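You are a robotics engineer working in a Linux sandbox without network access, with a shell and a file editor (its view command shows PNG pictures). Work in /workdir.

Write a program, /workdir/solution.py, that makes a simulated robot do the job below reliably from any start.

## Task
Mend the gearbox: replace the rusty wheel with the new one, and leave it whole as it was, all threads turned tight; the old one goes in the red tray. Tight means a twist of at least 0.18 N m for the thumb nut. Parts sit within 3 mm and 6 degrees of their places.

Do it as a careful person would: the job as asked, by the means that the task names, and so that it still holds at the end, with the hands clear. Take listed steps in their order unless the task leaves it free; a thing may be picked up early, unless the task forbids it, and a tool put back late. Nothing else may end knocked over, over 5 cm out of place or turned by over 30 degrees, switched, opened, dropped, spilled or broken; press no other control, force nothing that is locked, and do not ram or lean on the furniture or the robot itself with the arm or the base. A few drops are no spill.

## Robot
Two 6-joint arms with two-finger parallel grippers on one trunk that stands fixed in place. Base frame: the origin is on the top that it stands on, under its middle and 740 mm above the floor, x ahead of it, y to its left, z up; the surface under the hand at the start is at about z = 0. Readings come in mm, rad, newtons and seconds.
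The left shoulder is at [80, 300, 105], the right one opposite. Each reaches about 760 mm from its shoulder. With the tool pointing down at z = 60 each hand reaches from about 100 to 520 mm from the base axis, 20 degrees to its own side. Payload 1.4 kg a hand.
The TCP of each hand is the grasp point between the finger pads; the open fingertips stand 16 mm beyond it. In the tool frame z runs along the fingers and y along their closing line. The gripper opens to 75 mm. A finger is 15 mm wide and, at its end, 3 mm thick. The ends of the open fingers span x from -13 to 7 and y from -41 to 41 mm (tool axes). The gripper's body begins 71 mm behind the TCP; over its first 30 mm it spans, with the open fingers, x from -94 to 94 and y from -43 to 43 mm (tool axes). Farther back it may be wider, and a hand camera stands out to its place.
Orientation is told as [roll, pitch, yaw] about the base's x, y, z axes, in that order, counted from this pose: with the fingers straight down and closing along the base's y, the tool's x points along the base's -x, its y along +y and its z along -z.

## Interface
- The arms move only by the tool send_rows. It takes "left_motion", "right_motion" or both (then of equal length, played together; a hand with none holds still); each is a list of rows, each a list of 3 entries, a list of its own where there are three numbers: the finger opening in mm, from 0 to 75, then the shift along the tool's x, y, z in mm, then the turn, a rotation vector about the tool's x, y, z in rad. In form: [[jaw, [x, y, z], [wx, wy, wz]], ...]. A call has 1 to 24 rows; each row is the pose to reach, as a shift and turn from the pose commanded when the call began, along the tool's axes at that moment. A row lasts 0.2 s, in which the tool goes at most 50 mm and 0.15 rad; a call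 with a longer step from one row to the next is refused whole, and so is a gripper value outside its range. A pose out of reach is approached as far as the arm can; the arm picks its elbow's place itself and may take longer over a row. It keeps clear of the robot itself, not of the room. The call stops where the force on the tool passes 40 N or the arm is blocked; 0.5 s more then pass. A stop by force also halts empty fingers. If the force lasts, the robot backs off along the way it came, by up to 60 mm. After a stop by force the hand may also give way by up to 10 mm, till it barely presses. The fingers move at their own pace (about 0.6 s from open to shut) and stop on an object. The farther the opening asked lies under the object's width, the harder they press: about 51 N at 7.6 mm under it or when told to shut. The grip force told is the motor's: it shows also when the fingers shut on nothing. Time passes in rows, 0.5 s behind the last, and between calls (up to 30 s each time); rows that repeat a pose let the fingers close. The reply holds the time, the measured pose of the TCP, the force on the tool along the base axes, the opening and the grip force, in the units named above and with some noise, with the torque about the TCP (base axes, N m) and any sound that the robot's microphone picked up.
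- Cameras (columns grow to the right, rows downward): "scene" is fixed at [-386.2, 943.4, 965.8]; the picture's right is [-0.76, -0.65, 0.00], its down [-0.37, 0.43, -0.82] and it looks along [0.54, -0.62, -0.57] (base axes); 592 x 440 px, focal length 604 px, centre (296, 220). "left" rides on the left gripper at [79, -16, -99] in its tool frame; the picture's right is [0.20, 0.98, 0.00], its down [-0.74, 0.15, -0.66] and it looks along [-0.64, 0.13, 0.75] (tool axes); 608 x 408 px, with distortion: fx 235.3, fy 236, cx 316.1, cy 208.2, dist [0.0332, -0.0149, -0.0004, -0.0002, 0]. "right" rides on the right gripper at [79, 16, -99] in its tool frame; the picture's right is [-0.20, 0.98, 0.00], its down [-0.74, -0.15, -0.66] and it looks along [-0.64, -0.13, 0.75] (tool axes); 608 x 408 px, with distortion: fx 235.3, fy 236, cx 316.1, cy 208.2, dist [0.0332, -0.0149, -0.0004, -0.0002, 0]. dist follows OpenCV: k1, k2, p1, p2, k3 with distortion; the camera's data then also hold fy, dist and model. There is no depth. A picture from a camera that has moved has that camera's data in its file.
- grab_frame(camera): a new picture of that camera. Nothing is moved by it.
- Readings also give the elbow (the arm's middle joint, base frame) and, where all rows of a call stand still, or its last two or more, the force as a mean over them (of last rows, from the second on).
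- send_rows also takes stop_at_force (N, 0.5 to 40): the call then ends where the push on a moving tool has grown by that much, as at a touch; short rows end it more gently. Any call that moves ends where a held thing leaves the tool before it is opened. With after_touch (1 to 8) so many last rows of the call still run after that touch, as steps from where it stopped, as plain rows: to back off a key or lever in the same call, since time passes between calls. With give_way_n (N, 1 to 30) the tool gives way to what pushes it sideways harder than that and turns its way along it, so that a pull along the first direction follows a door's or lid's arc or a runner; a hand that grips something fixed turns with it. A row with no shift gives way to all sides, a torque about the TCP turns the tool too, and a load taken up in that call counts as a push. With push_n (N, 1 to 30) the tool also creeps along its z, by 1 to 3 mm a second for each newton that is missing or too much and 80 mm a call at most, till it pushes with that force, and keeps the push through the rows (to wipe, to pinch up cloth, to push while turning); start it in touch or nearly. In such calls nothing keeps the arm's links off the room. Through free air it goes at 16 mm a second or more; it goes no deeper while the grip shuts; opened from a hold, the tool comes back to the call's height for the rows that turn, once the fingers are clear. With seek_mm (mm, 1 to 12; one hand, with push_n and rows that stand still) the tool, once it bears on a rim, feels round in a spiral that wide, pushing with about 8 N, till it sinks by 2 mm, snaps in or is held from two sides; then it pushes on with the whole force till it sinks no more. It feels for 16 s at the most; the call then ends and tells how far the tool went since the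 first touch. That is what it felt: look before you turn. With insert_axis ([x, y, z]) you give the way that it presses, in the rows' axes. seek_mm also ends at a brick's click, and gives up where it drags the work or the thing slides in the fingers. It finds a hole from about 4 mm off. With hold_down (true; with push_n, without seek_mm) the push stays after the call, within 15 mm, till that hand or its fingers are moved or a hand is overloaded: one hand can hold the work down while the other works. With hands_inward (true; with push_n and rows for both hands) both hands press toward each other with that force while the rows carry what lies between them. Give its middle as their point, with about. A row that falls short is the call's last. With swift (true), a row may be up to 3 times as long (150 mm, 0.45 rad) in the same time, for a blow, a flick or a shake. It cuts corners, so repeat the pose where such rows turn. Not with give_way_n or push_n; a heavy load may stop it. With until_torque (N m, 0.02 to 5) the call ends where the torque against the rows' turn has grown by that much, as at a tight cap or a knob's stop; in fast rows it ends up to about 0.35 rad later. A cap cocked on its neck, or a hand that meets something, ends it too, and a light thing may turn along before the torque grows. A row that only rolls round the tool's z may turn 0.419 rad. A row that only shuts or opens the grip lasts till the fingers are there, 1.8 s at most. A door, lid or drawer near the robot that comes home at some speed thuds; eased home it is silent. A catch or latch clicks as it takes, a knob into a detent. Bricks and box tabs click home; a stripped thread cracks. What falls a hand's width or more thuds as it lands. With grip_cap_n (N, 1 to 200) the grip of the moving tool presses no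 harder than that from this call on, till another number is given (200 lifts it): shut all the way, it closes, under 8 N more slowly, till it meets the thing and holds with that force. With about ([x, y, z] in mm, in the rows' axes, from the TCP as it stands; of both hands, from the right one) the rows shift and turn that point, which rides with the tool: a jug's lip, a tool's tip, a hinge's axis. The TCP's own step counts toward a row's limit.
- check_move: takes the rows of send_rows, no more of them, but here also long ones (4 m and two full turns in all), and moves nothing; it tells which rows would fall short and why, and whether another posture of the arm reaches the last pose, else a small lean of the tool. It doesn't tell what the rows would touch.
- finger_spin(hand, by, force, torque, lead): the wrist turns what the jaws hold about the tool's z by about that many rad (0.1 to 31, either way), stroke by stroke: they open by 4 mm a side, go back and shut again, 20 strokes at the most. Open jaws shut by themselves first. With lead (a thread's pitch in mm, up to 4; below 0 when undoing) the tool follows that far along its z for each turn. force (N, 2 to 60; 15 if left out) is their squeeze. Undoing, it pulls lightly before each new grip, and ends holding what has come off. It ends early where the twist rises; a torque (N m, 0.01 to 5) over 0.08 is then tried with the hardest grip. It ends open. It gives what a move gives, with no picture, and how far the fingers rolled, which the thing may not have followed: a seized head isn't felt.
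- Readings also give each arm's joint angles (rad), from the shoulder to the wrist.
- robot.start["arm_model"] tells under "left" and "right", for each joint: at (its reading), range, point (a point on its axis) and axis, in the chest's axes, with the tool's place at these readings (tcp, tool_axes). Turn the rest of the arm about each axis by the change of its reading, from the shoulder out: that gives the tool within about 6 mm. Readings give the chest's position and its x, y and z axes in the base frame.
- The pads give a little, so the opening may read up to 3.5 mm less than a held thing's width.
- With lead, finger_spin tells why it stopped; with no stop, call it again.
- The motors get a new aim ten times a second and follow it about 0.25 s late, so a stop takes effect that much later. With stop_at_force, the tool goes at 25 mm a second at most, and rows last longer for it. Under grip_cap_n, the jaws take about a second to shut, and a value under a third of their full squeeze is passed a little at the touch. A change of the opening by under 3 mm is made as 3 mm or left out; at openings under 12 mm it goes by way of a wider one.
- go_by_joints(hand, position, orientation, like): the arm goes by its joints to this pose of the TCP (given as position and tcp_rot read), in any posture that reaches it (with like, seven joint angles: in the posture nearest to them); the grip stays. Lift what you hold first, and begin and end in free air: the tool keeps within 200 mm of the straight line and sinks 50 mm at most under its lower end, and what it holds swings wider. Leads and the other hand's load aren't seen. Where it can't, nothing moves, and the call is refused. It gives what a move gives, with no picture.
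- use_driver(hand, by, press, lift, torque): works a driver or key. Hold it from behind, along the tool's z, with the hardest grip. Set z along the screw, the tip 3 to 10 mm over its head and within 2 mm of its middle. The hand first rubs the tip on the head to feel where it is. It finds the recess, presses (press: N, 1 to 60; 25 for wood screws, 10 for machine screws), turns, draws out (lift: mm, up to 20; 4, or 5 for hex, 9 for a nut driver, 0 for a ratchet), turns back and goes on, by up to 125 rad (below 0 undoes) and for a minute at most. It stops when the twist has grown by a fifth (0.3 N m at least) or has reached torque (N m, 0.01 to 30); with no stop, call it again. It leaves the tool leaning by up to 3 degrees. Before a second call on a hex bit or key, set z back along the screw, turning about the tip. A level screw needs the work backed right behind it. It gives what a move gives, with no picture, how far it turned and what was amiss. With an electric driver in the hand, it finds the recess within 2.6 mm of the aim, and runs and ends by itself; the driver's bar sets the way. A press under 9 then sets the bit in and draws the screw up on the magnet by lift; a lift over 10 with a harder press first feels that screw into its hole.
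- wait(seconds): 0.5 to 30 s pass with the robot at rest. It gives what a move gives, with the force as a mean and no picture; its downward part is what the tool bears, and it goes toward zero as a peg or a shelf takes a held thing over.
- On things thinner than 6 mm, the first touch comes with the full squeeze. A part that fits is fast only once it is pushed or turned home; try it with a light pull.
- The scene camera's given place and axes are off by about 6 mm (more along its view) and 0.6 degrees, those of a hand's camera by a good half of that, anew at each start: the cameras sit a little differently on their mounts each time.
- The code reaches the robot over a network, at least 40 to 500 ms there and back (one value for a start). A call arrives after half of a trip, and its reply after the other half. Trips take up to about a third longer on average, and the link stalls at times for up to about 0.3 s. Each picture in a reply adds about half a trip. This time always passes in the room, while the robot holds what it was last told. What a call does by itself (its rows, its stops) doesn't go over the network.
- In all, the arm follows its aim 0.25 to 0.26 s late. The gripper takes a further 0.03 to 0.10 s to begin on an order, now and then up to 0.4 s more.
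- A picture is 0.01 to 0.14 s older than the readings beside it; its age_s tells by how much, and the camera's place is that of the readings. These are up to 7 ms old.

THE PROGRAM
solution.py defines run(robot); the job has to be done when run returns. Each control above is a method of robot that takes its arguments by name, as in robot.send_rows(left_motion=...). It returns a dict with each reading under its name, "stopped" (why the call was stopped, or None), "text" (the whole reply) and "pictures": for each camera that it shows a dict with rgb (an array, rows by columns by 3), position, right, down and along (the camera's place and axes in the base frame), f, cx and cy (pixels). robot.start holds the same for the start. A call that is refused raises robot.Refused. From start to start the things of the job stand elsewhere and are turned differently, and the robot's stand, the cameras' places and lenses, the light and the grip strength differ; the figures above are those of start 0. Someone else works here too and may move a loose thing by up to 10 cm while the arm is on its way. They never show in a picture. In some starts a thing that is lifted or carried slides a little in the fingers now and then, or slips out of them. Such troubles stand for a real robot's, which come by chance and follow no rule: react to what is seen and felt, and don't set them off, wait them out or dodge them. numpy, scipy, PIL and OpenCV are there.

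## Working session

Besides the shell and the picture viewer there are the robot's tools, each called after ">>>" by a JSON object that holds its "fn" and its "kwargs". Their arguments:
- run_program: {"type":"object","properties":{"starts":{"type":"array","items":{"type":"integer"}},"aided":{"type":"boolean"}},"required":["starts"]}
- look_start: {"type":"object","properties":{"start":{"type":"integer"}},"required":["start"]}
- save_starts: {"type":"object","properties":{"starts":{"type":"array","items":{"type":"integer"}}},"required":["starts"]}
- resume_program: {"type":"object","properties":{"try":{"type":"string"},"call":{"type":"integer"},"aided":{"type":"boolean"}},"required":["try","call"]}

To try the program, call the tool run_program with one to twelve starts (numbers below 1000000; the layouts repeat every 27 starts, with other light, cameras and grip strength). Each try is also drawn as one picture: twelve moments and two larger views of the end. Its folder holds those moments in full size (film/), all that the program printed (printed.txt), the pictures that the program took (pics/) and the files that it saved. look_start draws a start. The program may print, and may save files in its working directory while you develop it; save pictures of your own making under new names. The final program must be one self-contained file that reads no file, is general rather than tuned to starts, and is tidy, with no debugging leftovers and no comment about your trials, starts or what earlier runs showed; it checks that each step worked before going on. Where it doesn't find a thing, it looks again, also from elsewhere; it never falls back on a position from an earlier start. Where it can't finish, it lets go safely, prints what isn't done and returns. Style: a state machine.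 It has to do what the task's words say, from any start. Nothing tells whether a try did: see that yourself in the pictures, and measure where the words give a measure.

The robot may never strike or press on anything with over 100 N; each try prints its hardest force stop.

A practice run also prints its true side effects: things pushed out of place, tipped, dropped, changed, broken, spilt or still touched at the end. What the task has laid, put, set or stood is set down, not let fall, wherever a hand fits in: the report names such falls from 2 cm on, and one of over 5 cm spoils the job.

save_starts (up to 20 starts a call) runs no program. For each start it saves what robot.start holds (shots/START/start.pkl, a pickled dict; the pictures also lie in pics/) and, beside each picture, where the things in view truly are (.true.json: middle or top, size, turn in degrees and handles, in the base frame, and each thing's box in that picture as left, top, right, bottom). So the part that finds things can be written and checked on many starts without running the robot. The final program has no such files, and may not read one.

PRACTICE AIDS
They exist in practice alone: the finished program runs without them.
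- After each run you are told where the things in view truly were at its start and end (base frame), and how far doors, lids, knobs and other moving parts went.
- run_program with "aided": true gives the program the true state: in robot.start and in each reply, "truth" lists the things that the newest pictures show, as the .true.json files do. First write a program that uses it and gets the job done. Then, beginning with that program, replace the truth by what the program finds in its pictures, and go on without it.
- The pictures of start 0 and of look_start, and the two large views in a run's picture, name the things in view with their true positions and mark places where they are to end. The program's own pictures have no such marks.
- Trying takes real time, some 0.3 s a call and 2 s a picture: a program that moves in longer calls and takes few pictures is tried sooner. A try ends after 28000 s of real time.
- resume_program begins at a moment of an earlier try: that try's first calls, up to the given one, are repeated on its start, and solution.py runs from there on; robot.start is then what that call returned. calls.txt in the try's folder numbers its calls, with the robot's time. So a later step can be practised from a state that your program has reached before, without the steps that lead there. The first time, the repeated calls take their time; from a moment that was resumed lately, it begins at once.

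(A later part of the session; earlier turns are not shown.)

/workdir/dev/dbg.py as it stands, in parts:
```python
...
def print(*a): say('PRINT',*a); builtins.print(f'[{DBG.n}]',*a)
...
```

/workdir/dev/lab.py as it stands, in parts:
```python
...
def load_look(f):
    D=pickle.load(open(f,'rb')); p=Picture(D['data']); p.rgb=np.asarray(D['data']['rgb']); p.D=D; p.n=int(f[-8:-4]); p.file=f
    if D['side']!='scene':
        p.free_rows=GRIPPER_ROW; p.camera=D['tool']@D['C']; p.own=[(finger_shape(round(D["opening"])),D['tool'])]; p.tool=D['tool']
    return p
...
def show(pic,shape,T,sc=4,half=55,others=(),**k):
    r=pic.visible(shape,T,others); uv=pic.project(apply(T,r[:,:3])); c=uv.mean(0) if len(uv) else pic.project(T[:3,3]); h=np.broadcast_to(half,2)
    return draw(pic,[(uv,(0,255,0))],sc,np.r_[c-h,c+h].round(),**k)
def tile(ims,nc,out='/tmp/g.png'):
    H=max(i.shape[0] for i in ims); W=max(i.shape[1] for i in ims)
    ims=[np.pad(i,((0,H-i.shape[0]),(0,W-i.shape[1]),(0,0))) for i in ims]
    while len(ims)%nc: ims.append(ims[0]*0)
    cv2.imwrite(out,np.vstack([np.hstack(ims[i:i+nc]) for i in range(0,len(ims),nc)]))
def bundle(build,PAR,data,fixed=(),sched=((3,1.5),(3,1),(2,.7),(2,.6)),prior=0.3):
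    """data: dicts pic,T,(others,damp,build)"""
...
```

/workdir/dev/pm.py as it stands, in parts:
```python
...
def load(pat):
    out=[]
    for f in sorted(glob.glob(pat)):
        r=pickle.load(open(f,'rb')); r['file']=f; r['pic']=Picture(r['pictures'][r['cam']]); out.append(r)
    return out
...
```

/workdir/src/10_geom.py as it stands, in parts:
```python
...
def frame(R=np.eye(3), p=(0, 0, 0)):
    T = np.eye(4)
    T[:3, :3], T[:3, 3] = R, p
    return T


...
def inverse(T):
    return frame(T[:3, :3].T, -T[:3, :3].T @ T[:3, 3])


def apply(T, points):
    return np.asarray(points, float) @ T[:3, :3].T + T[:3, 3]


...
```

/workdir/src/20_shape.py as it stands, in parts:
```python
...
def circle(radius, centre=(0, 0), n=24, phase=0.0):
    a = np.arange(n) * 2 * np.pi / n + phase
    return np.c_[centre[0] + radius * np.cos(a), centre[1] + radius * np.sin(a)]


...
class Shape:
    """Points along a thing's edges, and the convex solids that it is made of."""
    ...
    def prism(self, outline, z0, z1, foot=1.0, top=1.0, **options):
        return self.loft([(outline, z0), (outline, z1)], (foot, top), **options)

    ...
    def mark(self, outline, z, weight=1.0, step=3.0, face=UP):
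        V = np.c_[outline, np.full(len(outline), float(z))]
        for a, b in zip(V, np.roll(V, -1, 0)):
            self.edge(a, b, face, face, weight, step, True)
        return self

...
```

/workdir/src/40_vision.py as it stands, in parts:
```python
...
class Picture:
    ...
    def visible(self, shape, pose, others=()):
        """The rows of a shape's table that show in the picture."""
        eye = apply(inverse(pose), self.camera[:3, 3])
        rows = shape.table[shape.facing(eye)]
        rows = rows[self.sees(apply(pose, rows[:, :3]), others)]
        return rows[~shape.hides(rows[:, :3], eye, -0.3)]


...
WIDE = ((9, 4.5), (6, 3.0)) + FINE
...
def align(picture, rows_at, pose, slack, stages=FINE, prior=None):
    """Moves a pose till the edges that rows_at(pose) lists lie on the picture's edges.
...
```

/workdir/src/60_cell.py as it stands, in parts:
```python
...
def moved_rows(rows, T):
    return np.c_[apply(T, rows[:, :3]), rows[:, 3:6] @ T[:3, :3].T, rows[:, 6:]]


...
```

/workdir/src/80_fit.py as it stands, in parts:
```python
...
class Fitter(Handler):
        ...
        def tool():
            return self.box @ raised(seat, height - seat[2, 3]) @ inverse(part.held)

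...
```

View /tmp/g.png

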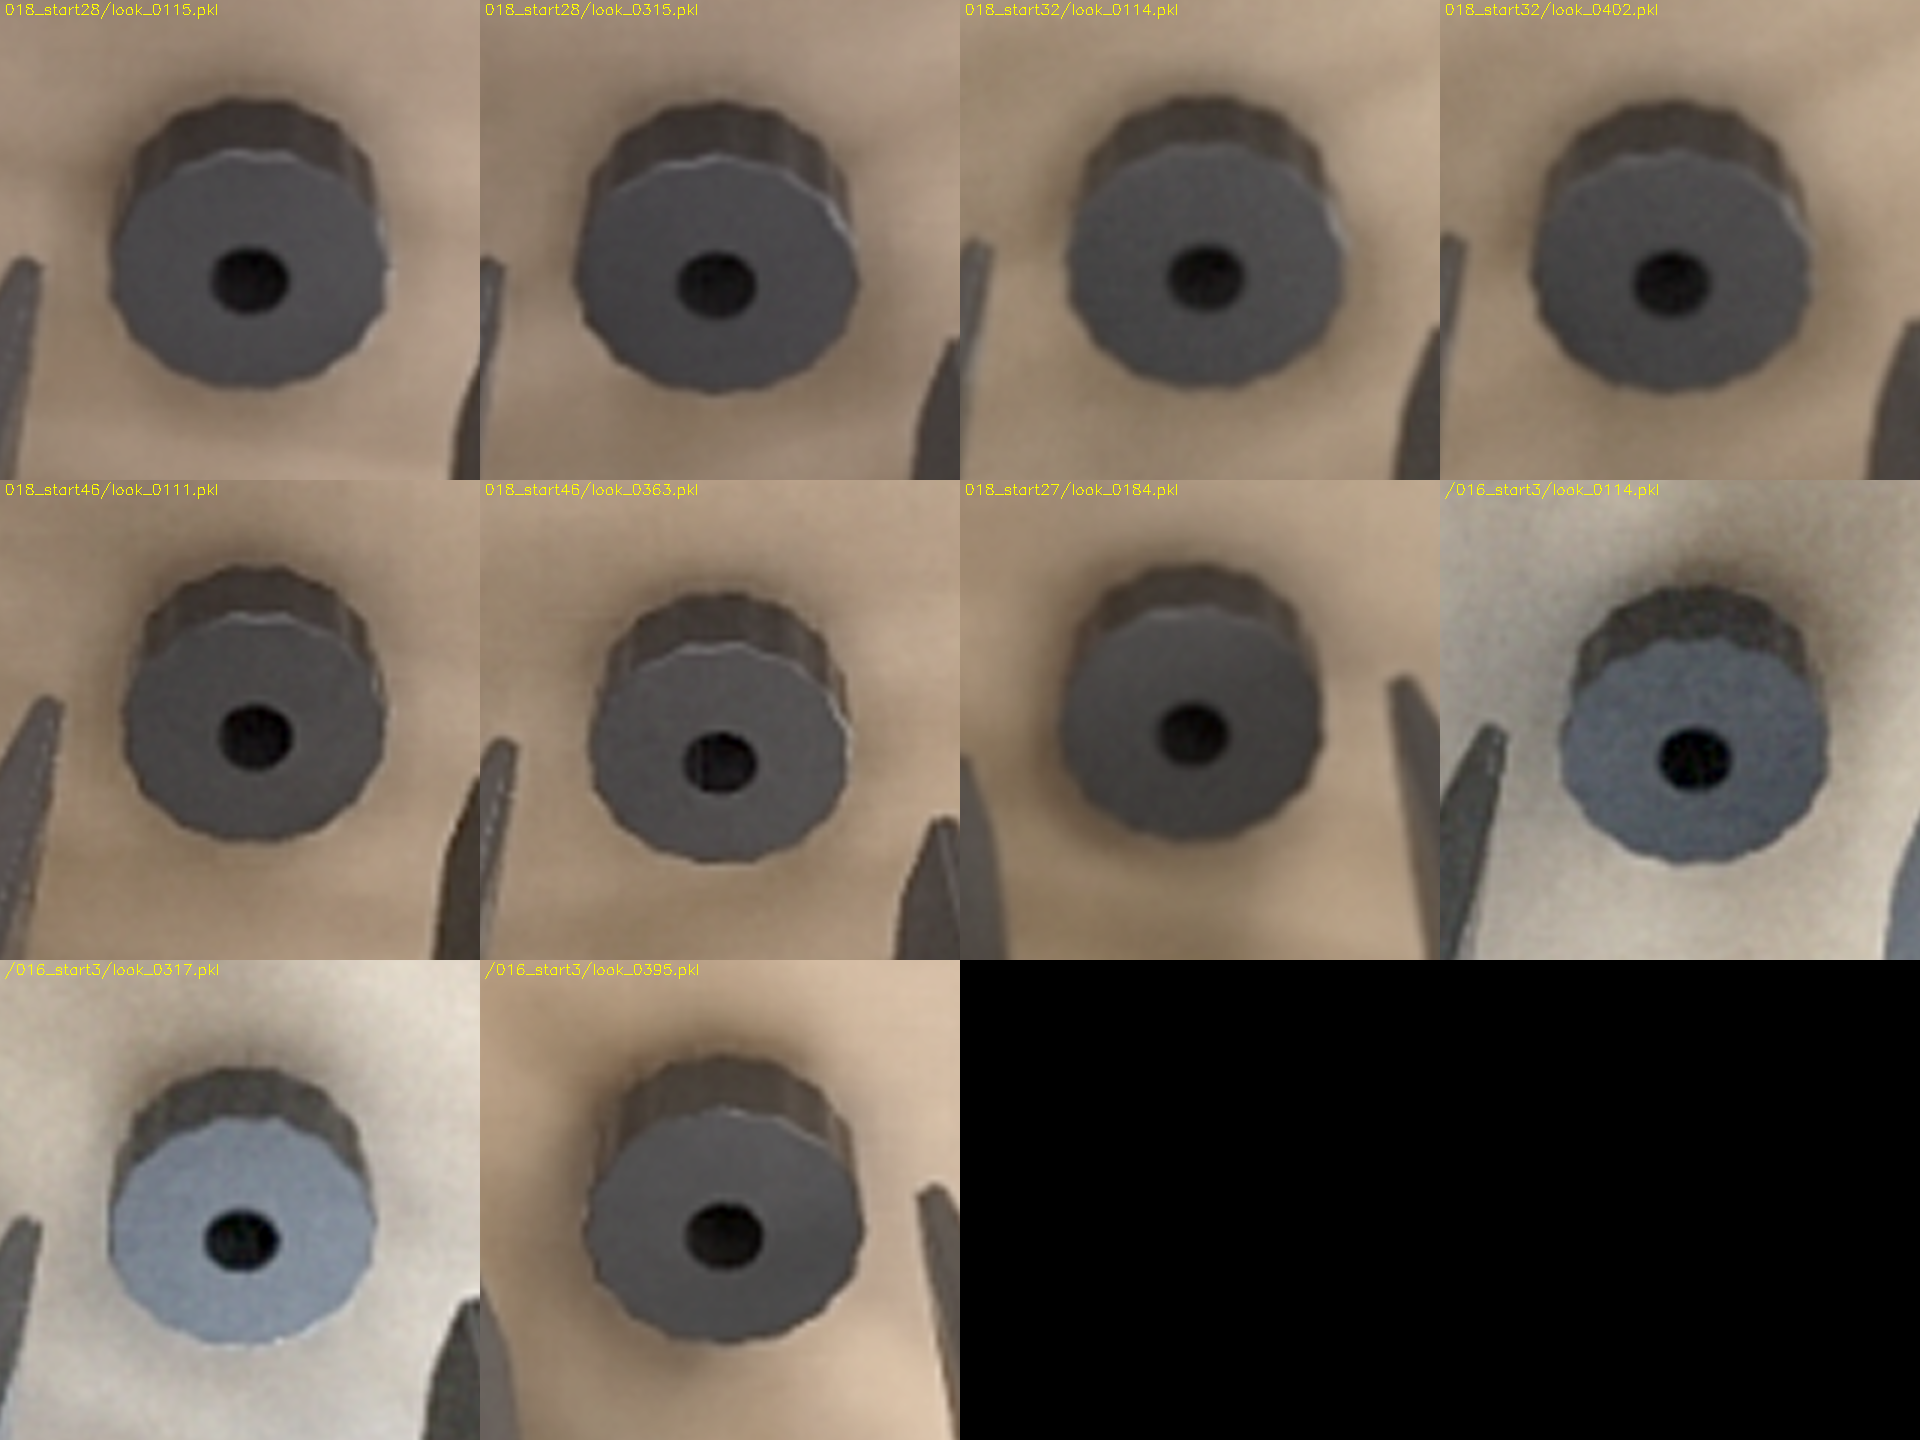

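```bash
cd /workdir && cat > /tmp/n2.py <<'EOF'
exec(open('/workdir/dev/ov.py').read().split("if __name__")[0])
out=pickle.load(open('/tmp/nuts.pkl','rb'))
def build(P): return Shape().prism(circle(P['R']),P['z0'],17,step=10).mark(circle(P['r'],n=12),17,step=10)
for kind in ('lying','held'):
    data=[]
    for f,i,k in out:
        if k!=kind: continue
        p=load_look(f); q=p.D['extra']['parts'][i]
        T=q['lying'] if k=='lying' else p.tool@q['gripped']
        T=frame(T[:3,:3] if k=='held' else np.eye(3),T[:3,3])
        data.append(dict(pic=p,T=T,damp=[.01]*3+[1e5]*3))
    data=data[:50]
    P=bundle(build,dict(R=14.65,z0=4.0,r=4.2),data,fixed=('R',),sched=((6,3),(4,2),(3,1),(2,.7),(2,.6)),prior=0.01)
    if kind=='lying': print(np.array([d['T'][2,3] for d in data]))
    else: print(np.array([apply(inverse(d['pic'].tool)@d['T'],(0,0,19.5)) for d in data[::3]]))
EOF
python3 /tmp/n2.py; grep -n "" runs/018_start28/log.txt | sed -n '/nuts_on/,$p' | cut -c1-230 | head -120
```

```text
6 3 rms 0.549 q 0.676
4 2 rms 0.427 q 0.68
3 1 rms 0.355 q 0.647
2 0.7 rms 0.318 q 0.611
2 0.6 rms 0.301 q 0.591
{'R': 14.65, 'z0': 5.61, 'r': 4.16}
[-1.42 -1.78 -1.24 -1.3  -1.15 -0.8   0.31 -0.15  0.67  0.44  1.58  1.75 -1.31  3.14 -0.64 -0.7  -1.41  0.69 -0.36  0.25 -0.41 -0.36 -1.11  0.02 -0.7  -0.2  -0.97 -1.46 -1.16 -0.42]
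6 3 rms 0.651 q 0.635
4 2 rms 0.56 q 0.621
3 1 rms 0.426 q 0.572
2 0.7 rms 0.357 q 0.537
2 0.6 rms 0.328 q 0.517
{'R': 14.65, 'z0': 2.86, 'r': 4.36}
[[-1.88  1.13  3.57]
 [-3.79  1.05  3.39]
 [-3.62  0.97  3.09]
 [-3.64  0.97  3.27]
 [-3.42  0.98  3.05]
 [-3.41  1.08  3.59]
 [-4.03  1.21  4.87]
 [-3.87  1.22  4.63]
 [-3.96  1.24  4.73]
 [-4.13  1.29  4.96]
 [-3.94  1.28  4.76]
 [-4.    1.29  4.79]
 [-3.97  1.3   4.81]
 [-3.78  1.22  4.52]
 [-3.51  1.19  4.19]
 [-3.69  1.22  4.46]
 [-3.75  1.23  4.55]]
264:[310 470s] > nuts_on
265:[310 470s]  > pick thumb nut .
266:[310 470s]   > locate thumb nut
267:[310 470s]   < choose_grip thumb nut . (0.00, 0.19, -0.19, 0.38, 0.55) = (left, <0.0,0.0,19.5 y135.0 t0.0>) 
268:[311 474s]   < travel left <344.6,163.7,64.3 y-36.6 t0.2> 43 = None l p=[344.  163.6  68.4] hd=-0.64 tilt=0.01 lead=[ 0.6  0.1 -4.2] F=[0.2, 0.3, 1.6] Mz=0.01 jaw=42.9
269:[312 474s]   < spot thumb nut . = True <344.7,164.9,-0.3 y-171.4 t0.2> merit 0.78
270:[315 476s]   < spot thumb nut . = True <344.4,164.6,-0.5 y-175.2 t0.4> merit 0.76
271:[318 478s]   < spot thumb nut . = True <343.2,162.8,-0.7 y-176.6 t0.2> merit 0.75
272:[323 482s]   < spot thumb nut . = True <343.6,163.5,-0.7 y-173.7 t0.3> merit 0.71
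273:[323 482s]   < close_in left thumb nut <0.0,0.0,19.5 y135.0 t0.0> = True l p=[342.7 162.8  18.1] hd=-0.73 tilt=0.01 lead=[ 1.5 -0.1  2. ] F=[-0.3, 0.1, -1.3] Mz=-0.01 jaw=42.9
274:[324 484s]   < squeeze left thumb nut = None l p=[343.3 162.5  18.4] hd=-0.73 tilt=0.01 lead=[1.  0.1 1.7] F=[0.8, -0.4, -0.9] Mz=-0.02 jaw=28.6
275:[325 484s]   < fit_held thumb nut . = 0.46 grip at [-0.05  0.28 -0.49] axis [ 0.01 -0.  ] yaw -132.0
276:[326 486s]   < draw_up thumb nut 11.43 = True l p=[343.2 162.8  31.2] hd=-0.73 tilt=0.01 lead=[ 1.1 -0.2  2.9] F=[-0.2, 0.6, -2.0] Mz=0.01 jaw=28.6 under=12.1
277:[326 486s]  > insert thumb nut <-74.0,0.0,46.2 y-60.0 t0.0> 54.20
278:[327 489s]   < travel left <213.4,97.5,95.0 y-25.6 t0.3> = None l p=[215.3  94.   97.4] hd=-0.45 tilt=0.01 lead=[-1.7  3.5 -2.3] F=[0.8, -0.4, -0.4] Mz=-0.02 jaw=28.6
279:[328 489s]   < fit_held thumb nut . = 0.45 grip at [ 0.09  0.25 -0.49] axis [0.01 0.  ] yaw -132.1
280:[328 489s]   < find_box . = (<202.2,24.9,-1.0 y-98.0 t0.4>, 0.56) 
281:[336 495s]   < fit_held thumb nut . = 0.50 grip at [-2.28  0.72  1.54] axis [-0.02 -0.  ] yaw -132.3 SLID
282:[336 495s]   < find_box . = (<204.5,24.7,0.0 y-97.5 t0.1>, 0.54) 
283:[343 501s]   < fit_held thumb nut . = 0.51 grip at [-2.31  0.68  1.57] axis [-0.02 -0.  ] yaw -132.3
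284:[343 501s]   < find_box . = (<204.1,24.5,0.1 y-97.6 t0.0>, 0.57) 
285:[343 501s]   < line_up thumb nut <-74.0,0.0,46.2 y-60.0 t0.0> 60.50 = None l p=[212.1  98.2  82. ] hd=-0.44 tilt=0.02 lead=[ 0.1  0.8 -0.4] F=[-1.2, 0.8, -0.8] Mz=0.01 jaw=28.6 under=61.0
286:[367 526s]   < sink thumb nut 54.20 6.00 = False l p=[212.5  97.7  73.2] hd=-0.44 tilt=0.02 lead=[-0.3  1.4 -4. ] F=[0.8, -0.8, 2.8] Mz=0.01 jaw=28.6 under=52.2
287:[369 529s]   < draw_up thumb nut 63 = True l p=[211.9  98.3  86.3] hd=-0.45 tilt=0.01 lead=[0.4 0.7 1.8] F=[0.5, 0.1, -1.7] Mz=0.0 jaw=28.6 under=65.3
288:[375 534s]   < fit_held thumb nut . = 0.50 grip at [-2.3   0.67  1.61] axis [-0.02 -0.  ] yaw -132.3
289:[375 534s]   < find_box . = (<204.2,24.5,-0.3 y-97.8 t0.0>, 0.56) 
290:[375 534s]   < line_up thumb nut <-74.0,0.0,46.2 y-60.0 t0.0> 60.50 = None l p=[211.6  98.8  81.4] hd=-0.44 tilt=0.01 lead=[ 1.5 -1.1  1. ] F=[0.3, 0.6, -1.7] Mz=-0.01 jaw=28.6 under=60.3
291:[399 560s]   < sink thumb nut 54.20 6.00 = False l p=[213.   97.8  73.4] hd=-0.44 tilt=0.03 lead=[ 0.2 -0.3 -4.2] F=[-0.4, 0.0, 2.9] Mz=0.01 jaw=28.6 under=52.4
292:[401 563s]   < draw_up thumb nut 63 = True l p=[211.6  98.6  84.7] hd=-0.44 tilt=0.02 lead=[ 1.4 -1.   2.9] F=[0.3, 0.3, -0.7] Mz=-0.01 jaw=28.6 under=63.6
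293:[410 570s]   < fit_held thumb nut . = 0.50 grip at [-2.29  0.69  1.65] axis [-0.02 -0.  ] yaw -132.3
294:[410 570s]   < find_box . = (<204.2,24.8,0.4 y-97.7 t0.1>, 0.55) 
295:[410 570s]   < line_up thumb nut <-74.0,0.0,46.2 y-60.0 t0.0> 60.50 = None l p=[212.2  98.1  81.6] hd=-0.45 tilt=0.02 lead=[0.2 0.7 1.8] F=[0.0, -0.7, -1.3] Mz=-0.01 jaw=28.6 under=60.5
296:[434 596s]   < sink thumb nut 54.20 6.00 = False l p=[212.7  97.5  73.2] hd=-0.44 tilt=0.02 lead=[-0.3  1.5 -4. ] F=[0.5, -0.2, 2.6] Mz=0.02 jaw=28.6 under=52.1
297:[436 598s]   < draw_up thumb nut 63 = True l p=[211.6  98.9  86.9] hd=-0.44 tilt=0.01 lead=[ 0.9 -0.1  2. ] F=[-0.5, 0.6, -1.6] Mz=-0.05 jaw=28.6 under=65.8
298:[436 598s] PRINT Trouble with 'turn the thumb nuts on tight': the thumb nut doesn't go on.
299:[436 598s] > nuts_on
300:[436 598s]  > insert thumb nut <-74.0,0.0,46.2 y-60.0 t0.0> 54.20
301:[437 600s]   < travel left <211.9,98.4,97.1 y-25.5 t1.0> = None l p=[211.1  98.2  95.8] hd=-0.44 tilt=0.01 lead=[0.8 0.3 1.4] F=[-0.3, 0.3, -0.6] Mz=0.01 jaw=28.6
302:[438 600s]   < fit_held thumb nut . = 0.54 grip at [-2.22  0.68  1.66] axis [-0.02 -0.  ] yaw -132.3
303:[438 600s]   < find_box . = (<203.7,24.6,-0.1 y-97.9 t0.2>, 0.57) 
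304:[441 602s]   < fit_held thumb nut . = 0.51 grip at [-2.17  0.7   1.6 ] axis [-0.02 -0.  ] yaw -132.2
305:[441 602s]   < find_box . = (<204.8,24.5,-0.2 y-97.7 t0.2>, 0.56) 
306:[441 602s]   < line_up thumb nut <-74.0,0.0,46.2 y-60.0 t0.0> 60.50 = None l p=[211.8  98.1  81.9] hd=-0.44 tilt=0.02 lead=[-0.3  0.8 -2.3] F=[0.5, -0.1, 0.7] Mz=0.03 jaw=28.6 under=60.8
307:[465 628s]   < sink thumb nut 54.20 6.00 = False l p=[212.6  97.6  73.5] hd=-0.44 tilt=0.02 lead=[-1.   1.5 -4.4] F=[0.1, 0.3, 1.6] Mz=0.05 jaw=28.6 under=52.4
308:[467 631s]   < draw_up thumb nut 63 = True l p=[211.9  98.1  85.6] hd=-0.45 tilt=0.01 lead=[-0.4  0.9  0.9] F=[1.7, -1.7, -0.2] Mz=-0.04 jaw=28.6 under=64.5
309:[477 638s]   < fit_held thumb nut . = 0.49 grip at [-2.24  0.82  1.64] axis [-0.02 -0.  ] yaw -132.1
310:[477 638s]   < find_box . = (<205.0,25.2,-0.0 y-97.5 t0.0>, 0.54) 
311:[486 645s]   < fit_held thumb nut . = 0.53 grip at [-2.26  0.72  1.65] axis [-0.02 -0.  ] yaw -132.2
312:[486 645s]   < find_box . = (<204.3,24.6,-0.1 y-97.8 t0.0>, 0.57) 
313:[489 647s]   < fit_held thumb nut . = 0.50 grip at [-2.17  0.71  1.61] axis [-0.02 -0.  ] yaw -132.3
314:[489 647s]   < find_box . = (<204.9,25.0,0.4 y-97.6 t0.1>, 0.56) 
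315:[489 647s]   < line_up thumb nut <-74.0,0.0,46.2 y-60.0 t0.0> 60.50 = None l p=[211.7  98.5  81. ] hd=-0.44 tilt=0.01 lead=[-0.3  2.2 -0.3] F=[0.1, 0.0, -0.3] Mz=0.04 jaw=28.6 under=59.9
316:[491 650s]   < sink thumb nut 54.20 6.00 = True l p=[210.7  99.4  76.8] hd=-0.44 tilt=0.01 lead=[ 0.9  1.1 -6.1] F=[0.9, -2.0, 5.8] Mz=-0.03 jaw=28.6 under=55.7
317:[491 650s]  > screw_down left thumb nut
318:[492 653s]   < twirl [214.52  98.18  72.7 ] -0.44 -3.02 -0.51 = True l p=[217.   94.3  77.9] hd=-3.01 tilt=0.02 lead=[-2.2  3.9 -5.8] F=[-0.8, -4.1, 3.9] Mz=0.04 jaw=28.6
319:[494 657s]   < twirl [214.52  98.18  73.19] -3.01 1.18 = True l p=[213.8  97.1  73.3] hd=1.17 tilt=0.01 lead=[0.9 1.  0.1] F=[2.3, -0.6, 2.4] Mz=-0.07 jaw=40.6
320:[495 658s] PRINT Trouble with 'turn the thumb nuts on tight': the fingers have missed the thumb nut.
321:[496 660s] > nuts_on
322:[496 660s]  > locate thumb nut
323:[496 660s]  < choose_grip thumb nut None (0.00) = (left, <0.0,0.0,19.5 y135.0 t0.0>) 
324:[497 664s]  < travel left <214.5,98.2,118.2 y-22.7 t0.0> 43 = None l p=[215.7  98.2 117.7] hd=-0.39 tilt=0.00 lead=[-1.2  0.2  0.4] F=[-0.8, 0.5, -0.5] Mz=0.04 jaw=42.9
325:[498 664s]  < find_box . = (<204.0,24.7,-0.4 y-98.0 t0.2>, 0.55) 
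326:[500 666s]  < find_box . = (<204.2,24.3,-0.0 y-97.8 t0.1>, 0.54) 
327:[502 668s]  < find_box . = (<204.3,24.5,0.1 y-97.7 t0.1>, 0.51) 
328:[502 668s]  < close_in left thumb nut <0.0,0.0,19.5 y135.0 t0.0> = True l p=[214.9  98.1  74. ] hd=-0.39 tilt=0.00 lead=[ 0.3  0.  -0.8] F=[0.9, 0.5, 0.9] Mz=0.01 jaw=42.9
329:[503 669s] PRINT Trouble with 'turn the thumb nuts on tight': the fingers have missed the thumb nut.
330:[504 670s] > nuts_on
331:[504 670s]  > locate thumb nut
332:[504 670s]  < choose_grip thumb nut None (0.00) = (left, <0.0,0.0,19.5 y135.0 t0.0>) 
333:[505 672s]  < travel left <214.6,97.9,118.2 y-22.8 t0.0> 43 = None l p=[214.5  98.7 114.4] hd=-0.40 tilt=0.01 lead=[ 0.1 -0.9  3.8] F=[0.8, 0.8, -1.0] Mz=0.0 jaw=43.0
334:[506 672s]  < find_box . = (<205.3,25.2,0.1 y-97.7 t0.2>, 0.55) 
335:[508 674s]  < find_box . = (<205.0,24.5,-0.3 y-97.7 t0.1>, 0.53) 
336:[512 677s]  < find_box . = (<204.8,25.1,0.0 y-97.5 t0.0>, 0.54) 
337:[512 677s]  < close_in left thumb nut <0.0,0.0,19.5 y135.0 t0.0> = True l p=[214.3  97.4  72.4] hd=-0.40 tilt=0.01 lead=[-0.1  2.  -0.8] F=[0.7, -0.9, 1.3] Mz=0.0 jaw=43.0
338:[513 679s] PRINT Trouble with 'turn the thumb nuts on tight': the fingers have missed the thumb nut.
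339:[514 680s] > nuts_on
340:[514 680s]  > locate thumb nut
341:[514 680s]  < choose_grip thumb nut None (0.00) = (left, <0.0,0.0,19.5 y135.0 t0.0>) 
342:[515 682s]  < travel left <214.4,97.9,118.2 y-22.7 t0.0> 43 = None l p=[212.6  96.9 116.4] hd=-0.40 tilt=0.00 lead=[1.9 0.8 1.8] F=[-0.1, 0.8, -2.3] Mz=-0.07 jaw=43.0
343:[516 682s]  < find_box . = (<204.0,24.0,0.4 y-98.0 t0.0>, 0.55) 
344:[519 684s]  < find_box . = (<205.4,25.0,-0.2 y-97.5 t0.1>, 0.54) 
345:[522 686s]  < find_box . = (<204.2,24.1,-0.4 y-97.6 t0.1>, 0.52) 
346:[522 686s]  < close_in left thumb nut <0.0,0.0,19.5 y135.0 t0.0> = True l p=[215.1  98.3  73.5] hd=-0.40 tilt=0.00 lead=[ 0.4  1.7 -2.3] F=[-0.3, -0.1, 1.9] Mz=0.03 jaw=43.0
347:[523 688s] PRINT Trouble with 'turn the thumb nuts on tight': the fingers have missed the thumb nut.
348:[523 688s] > withdraw
349:[524 690s]  !! send_rows: stopped in row 3 (left hand): the held thing left the tool; the commanded pose is now the measured one
350:[524 690s]  PRINT The right hand is not clear: the left hand was stopped on its way.
351:[525 694s]  < travel left <255.0,385.0,150.0 y22.9 t5.7> = None l p=[253.4 384.8 150.5] hd=0.40 tilt=0.10 lead=[ 1.6  0.2 -0.4] F=[-0.7, 0.6, 0.2] Mz=0.01 jaw=0.0
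352:[525 694s] PRINT Not done: turn the thumb nuts on tight; put the crank back; look the work over.
353:[525 694s] PRINT END 694.0
```

```bash
cd /workdir && cat > /tmp/n2.py <<'EOF'
exec(open('/workdir/dev/ov.py').read().split("if __name__")[0])
out=pickle.load(open('/tmp/nuts.pkl','rb'))
def build(P): return Shape().prism(circle(P['R']),P['z0'],17,step=10).mark(circle(P['r'],n=12),17,step=10)
data=[]
for f,i,k in out:
    if k!='held': continue
    p=load_look(f); q=p.D['extra']['parts'][i]
    H=frame(q['gripped'][:3,:3],(0,0,19.5))
    data.append(dict(pic=p,T=p.tool@H,damp=[.01]*3+[1e5]*3))
data=data[::3]
P=bundle(build,dict(R=14.65,z0=5.6,r=4.16),data,fixed=('R','z0','r'),sched=((6,3),(4,2),(3,1),(2,.7),(2,.6)),prior=0.01) if 0 else None
S=build(dict(R=14.65,z0=5.6,r=4.16))
ims=[]
for d in data:
    p=d['pic']; held=inverse(p.tool)@d['T']
    T,sh=align(p,lambda T: moved_rows(p.visible(S,T@held),held),p.tool,[4,.6,4,.005,.01,.04],WIDE)
    h=inverse(p.tool)@T@held
    print(p.file[-25:],apply(h,(0,0,19.5)),round(sh,2))
    ims.append(show(p,S,T@held,6,40,rad=20))
tile(ims[::3][:8],4)
EOF
python3 /tmp/n2.py
```

```text
018_start28/look_0106.pkl [ 1.48  0.37 -0.1 ] 0.59
018_start28/look_0328.pkl [-0.51  0.4  -0.01] 0.57
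018_start28/look_0375.pkl [-0.63  0.33 -0.03] 0.57
018_start28/look_0441.pkl [-0.5   0.35 -0.05] 0.57
018_start28/look_0489.pkl [-0.63  0.38  0.04] 0.57
018_start32/look_0406.pkl [ 0.24  0.44 -0.63] 0.52
018_start32/look_0428.pkl [0.14 0.44 0.1 ] 0.45
018_start32/look_0441.pkl [ 0.21  0.46 -0.06] 0.45
018_start32/look_0515.pkl [0.1  0.47 0.09] 0.47
018_start32/look_0551.pkl [-0.07  0.51  0.3 ] 0.48
018_start32/look_0593.pkl [0.03 0.45 0.27] 0.49
018_start32/look_0607.pkl [0.05 0.49 0.26] 0.47
018_start32/look_0672.pkl [0.02 0.48 0.27] 0.49
018_start32/look_0693.pkl [0.02 0.46 0.29] 0.47
018_start32/look_0762.pkl [0.14 0.44 0.1 ] 0.48
018_start32/look_0805.pkl [0.14 0.42 0.12] 0.48
018_start32/look_0847.pkl [0.15 0.4  0.09] 0.46
018_start32/look_0913.pkl [0.03 0.43 0.32] 0.48
018_start32/look_0960.pkl [ 0.25  0.4  -0.01] 0.49
018_start46/look_0102.pkl [ 1.51  0.28 -1.53] 0.64
018_start46/look_0372.pkl [-0.22  0.3   0.63] 0.57
018_start46/look_0420.pkl [-0.29  0.32  0.89] 0.59
018_start46/look_0457.pkl [-0.18  0.28  0.74] 0.59
018_start46/look_0496.pkl [-0.29  0.31  0.87] 0.59
018_start48/look_0116.pkl [ 0.4   0.32 -1.79] 0.66
/016_start3/look_0172.pkl [ 0.52 -0.34 -1.55] 0.62
/016_start3/look_0336.pkl [-0.31  0.26 -0.57] 0.59
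/016_start3/look_0413.pkl [-0.6  -0.41  0.25] 0.6
/016_start3/look_0435.pkl [ 0.09 -0.29 -0.47] 0.58
```

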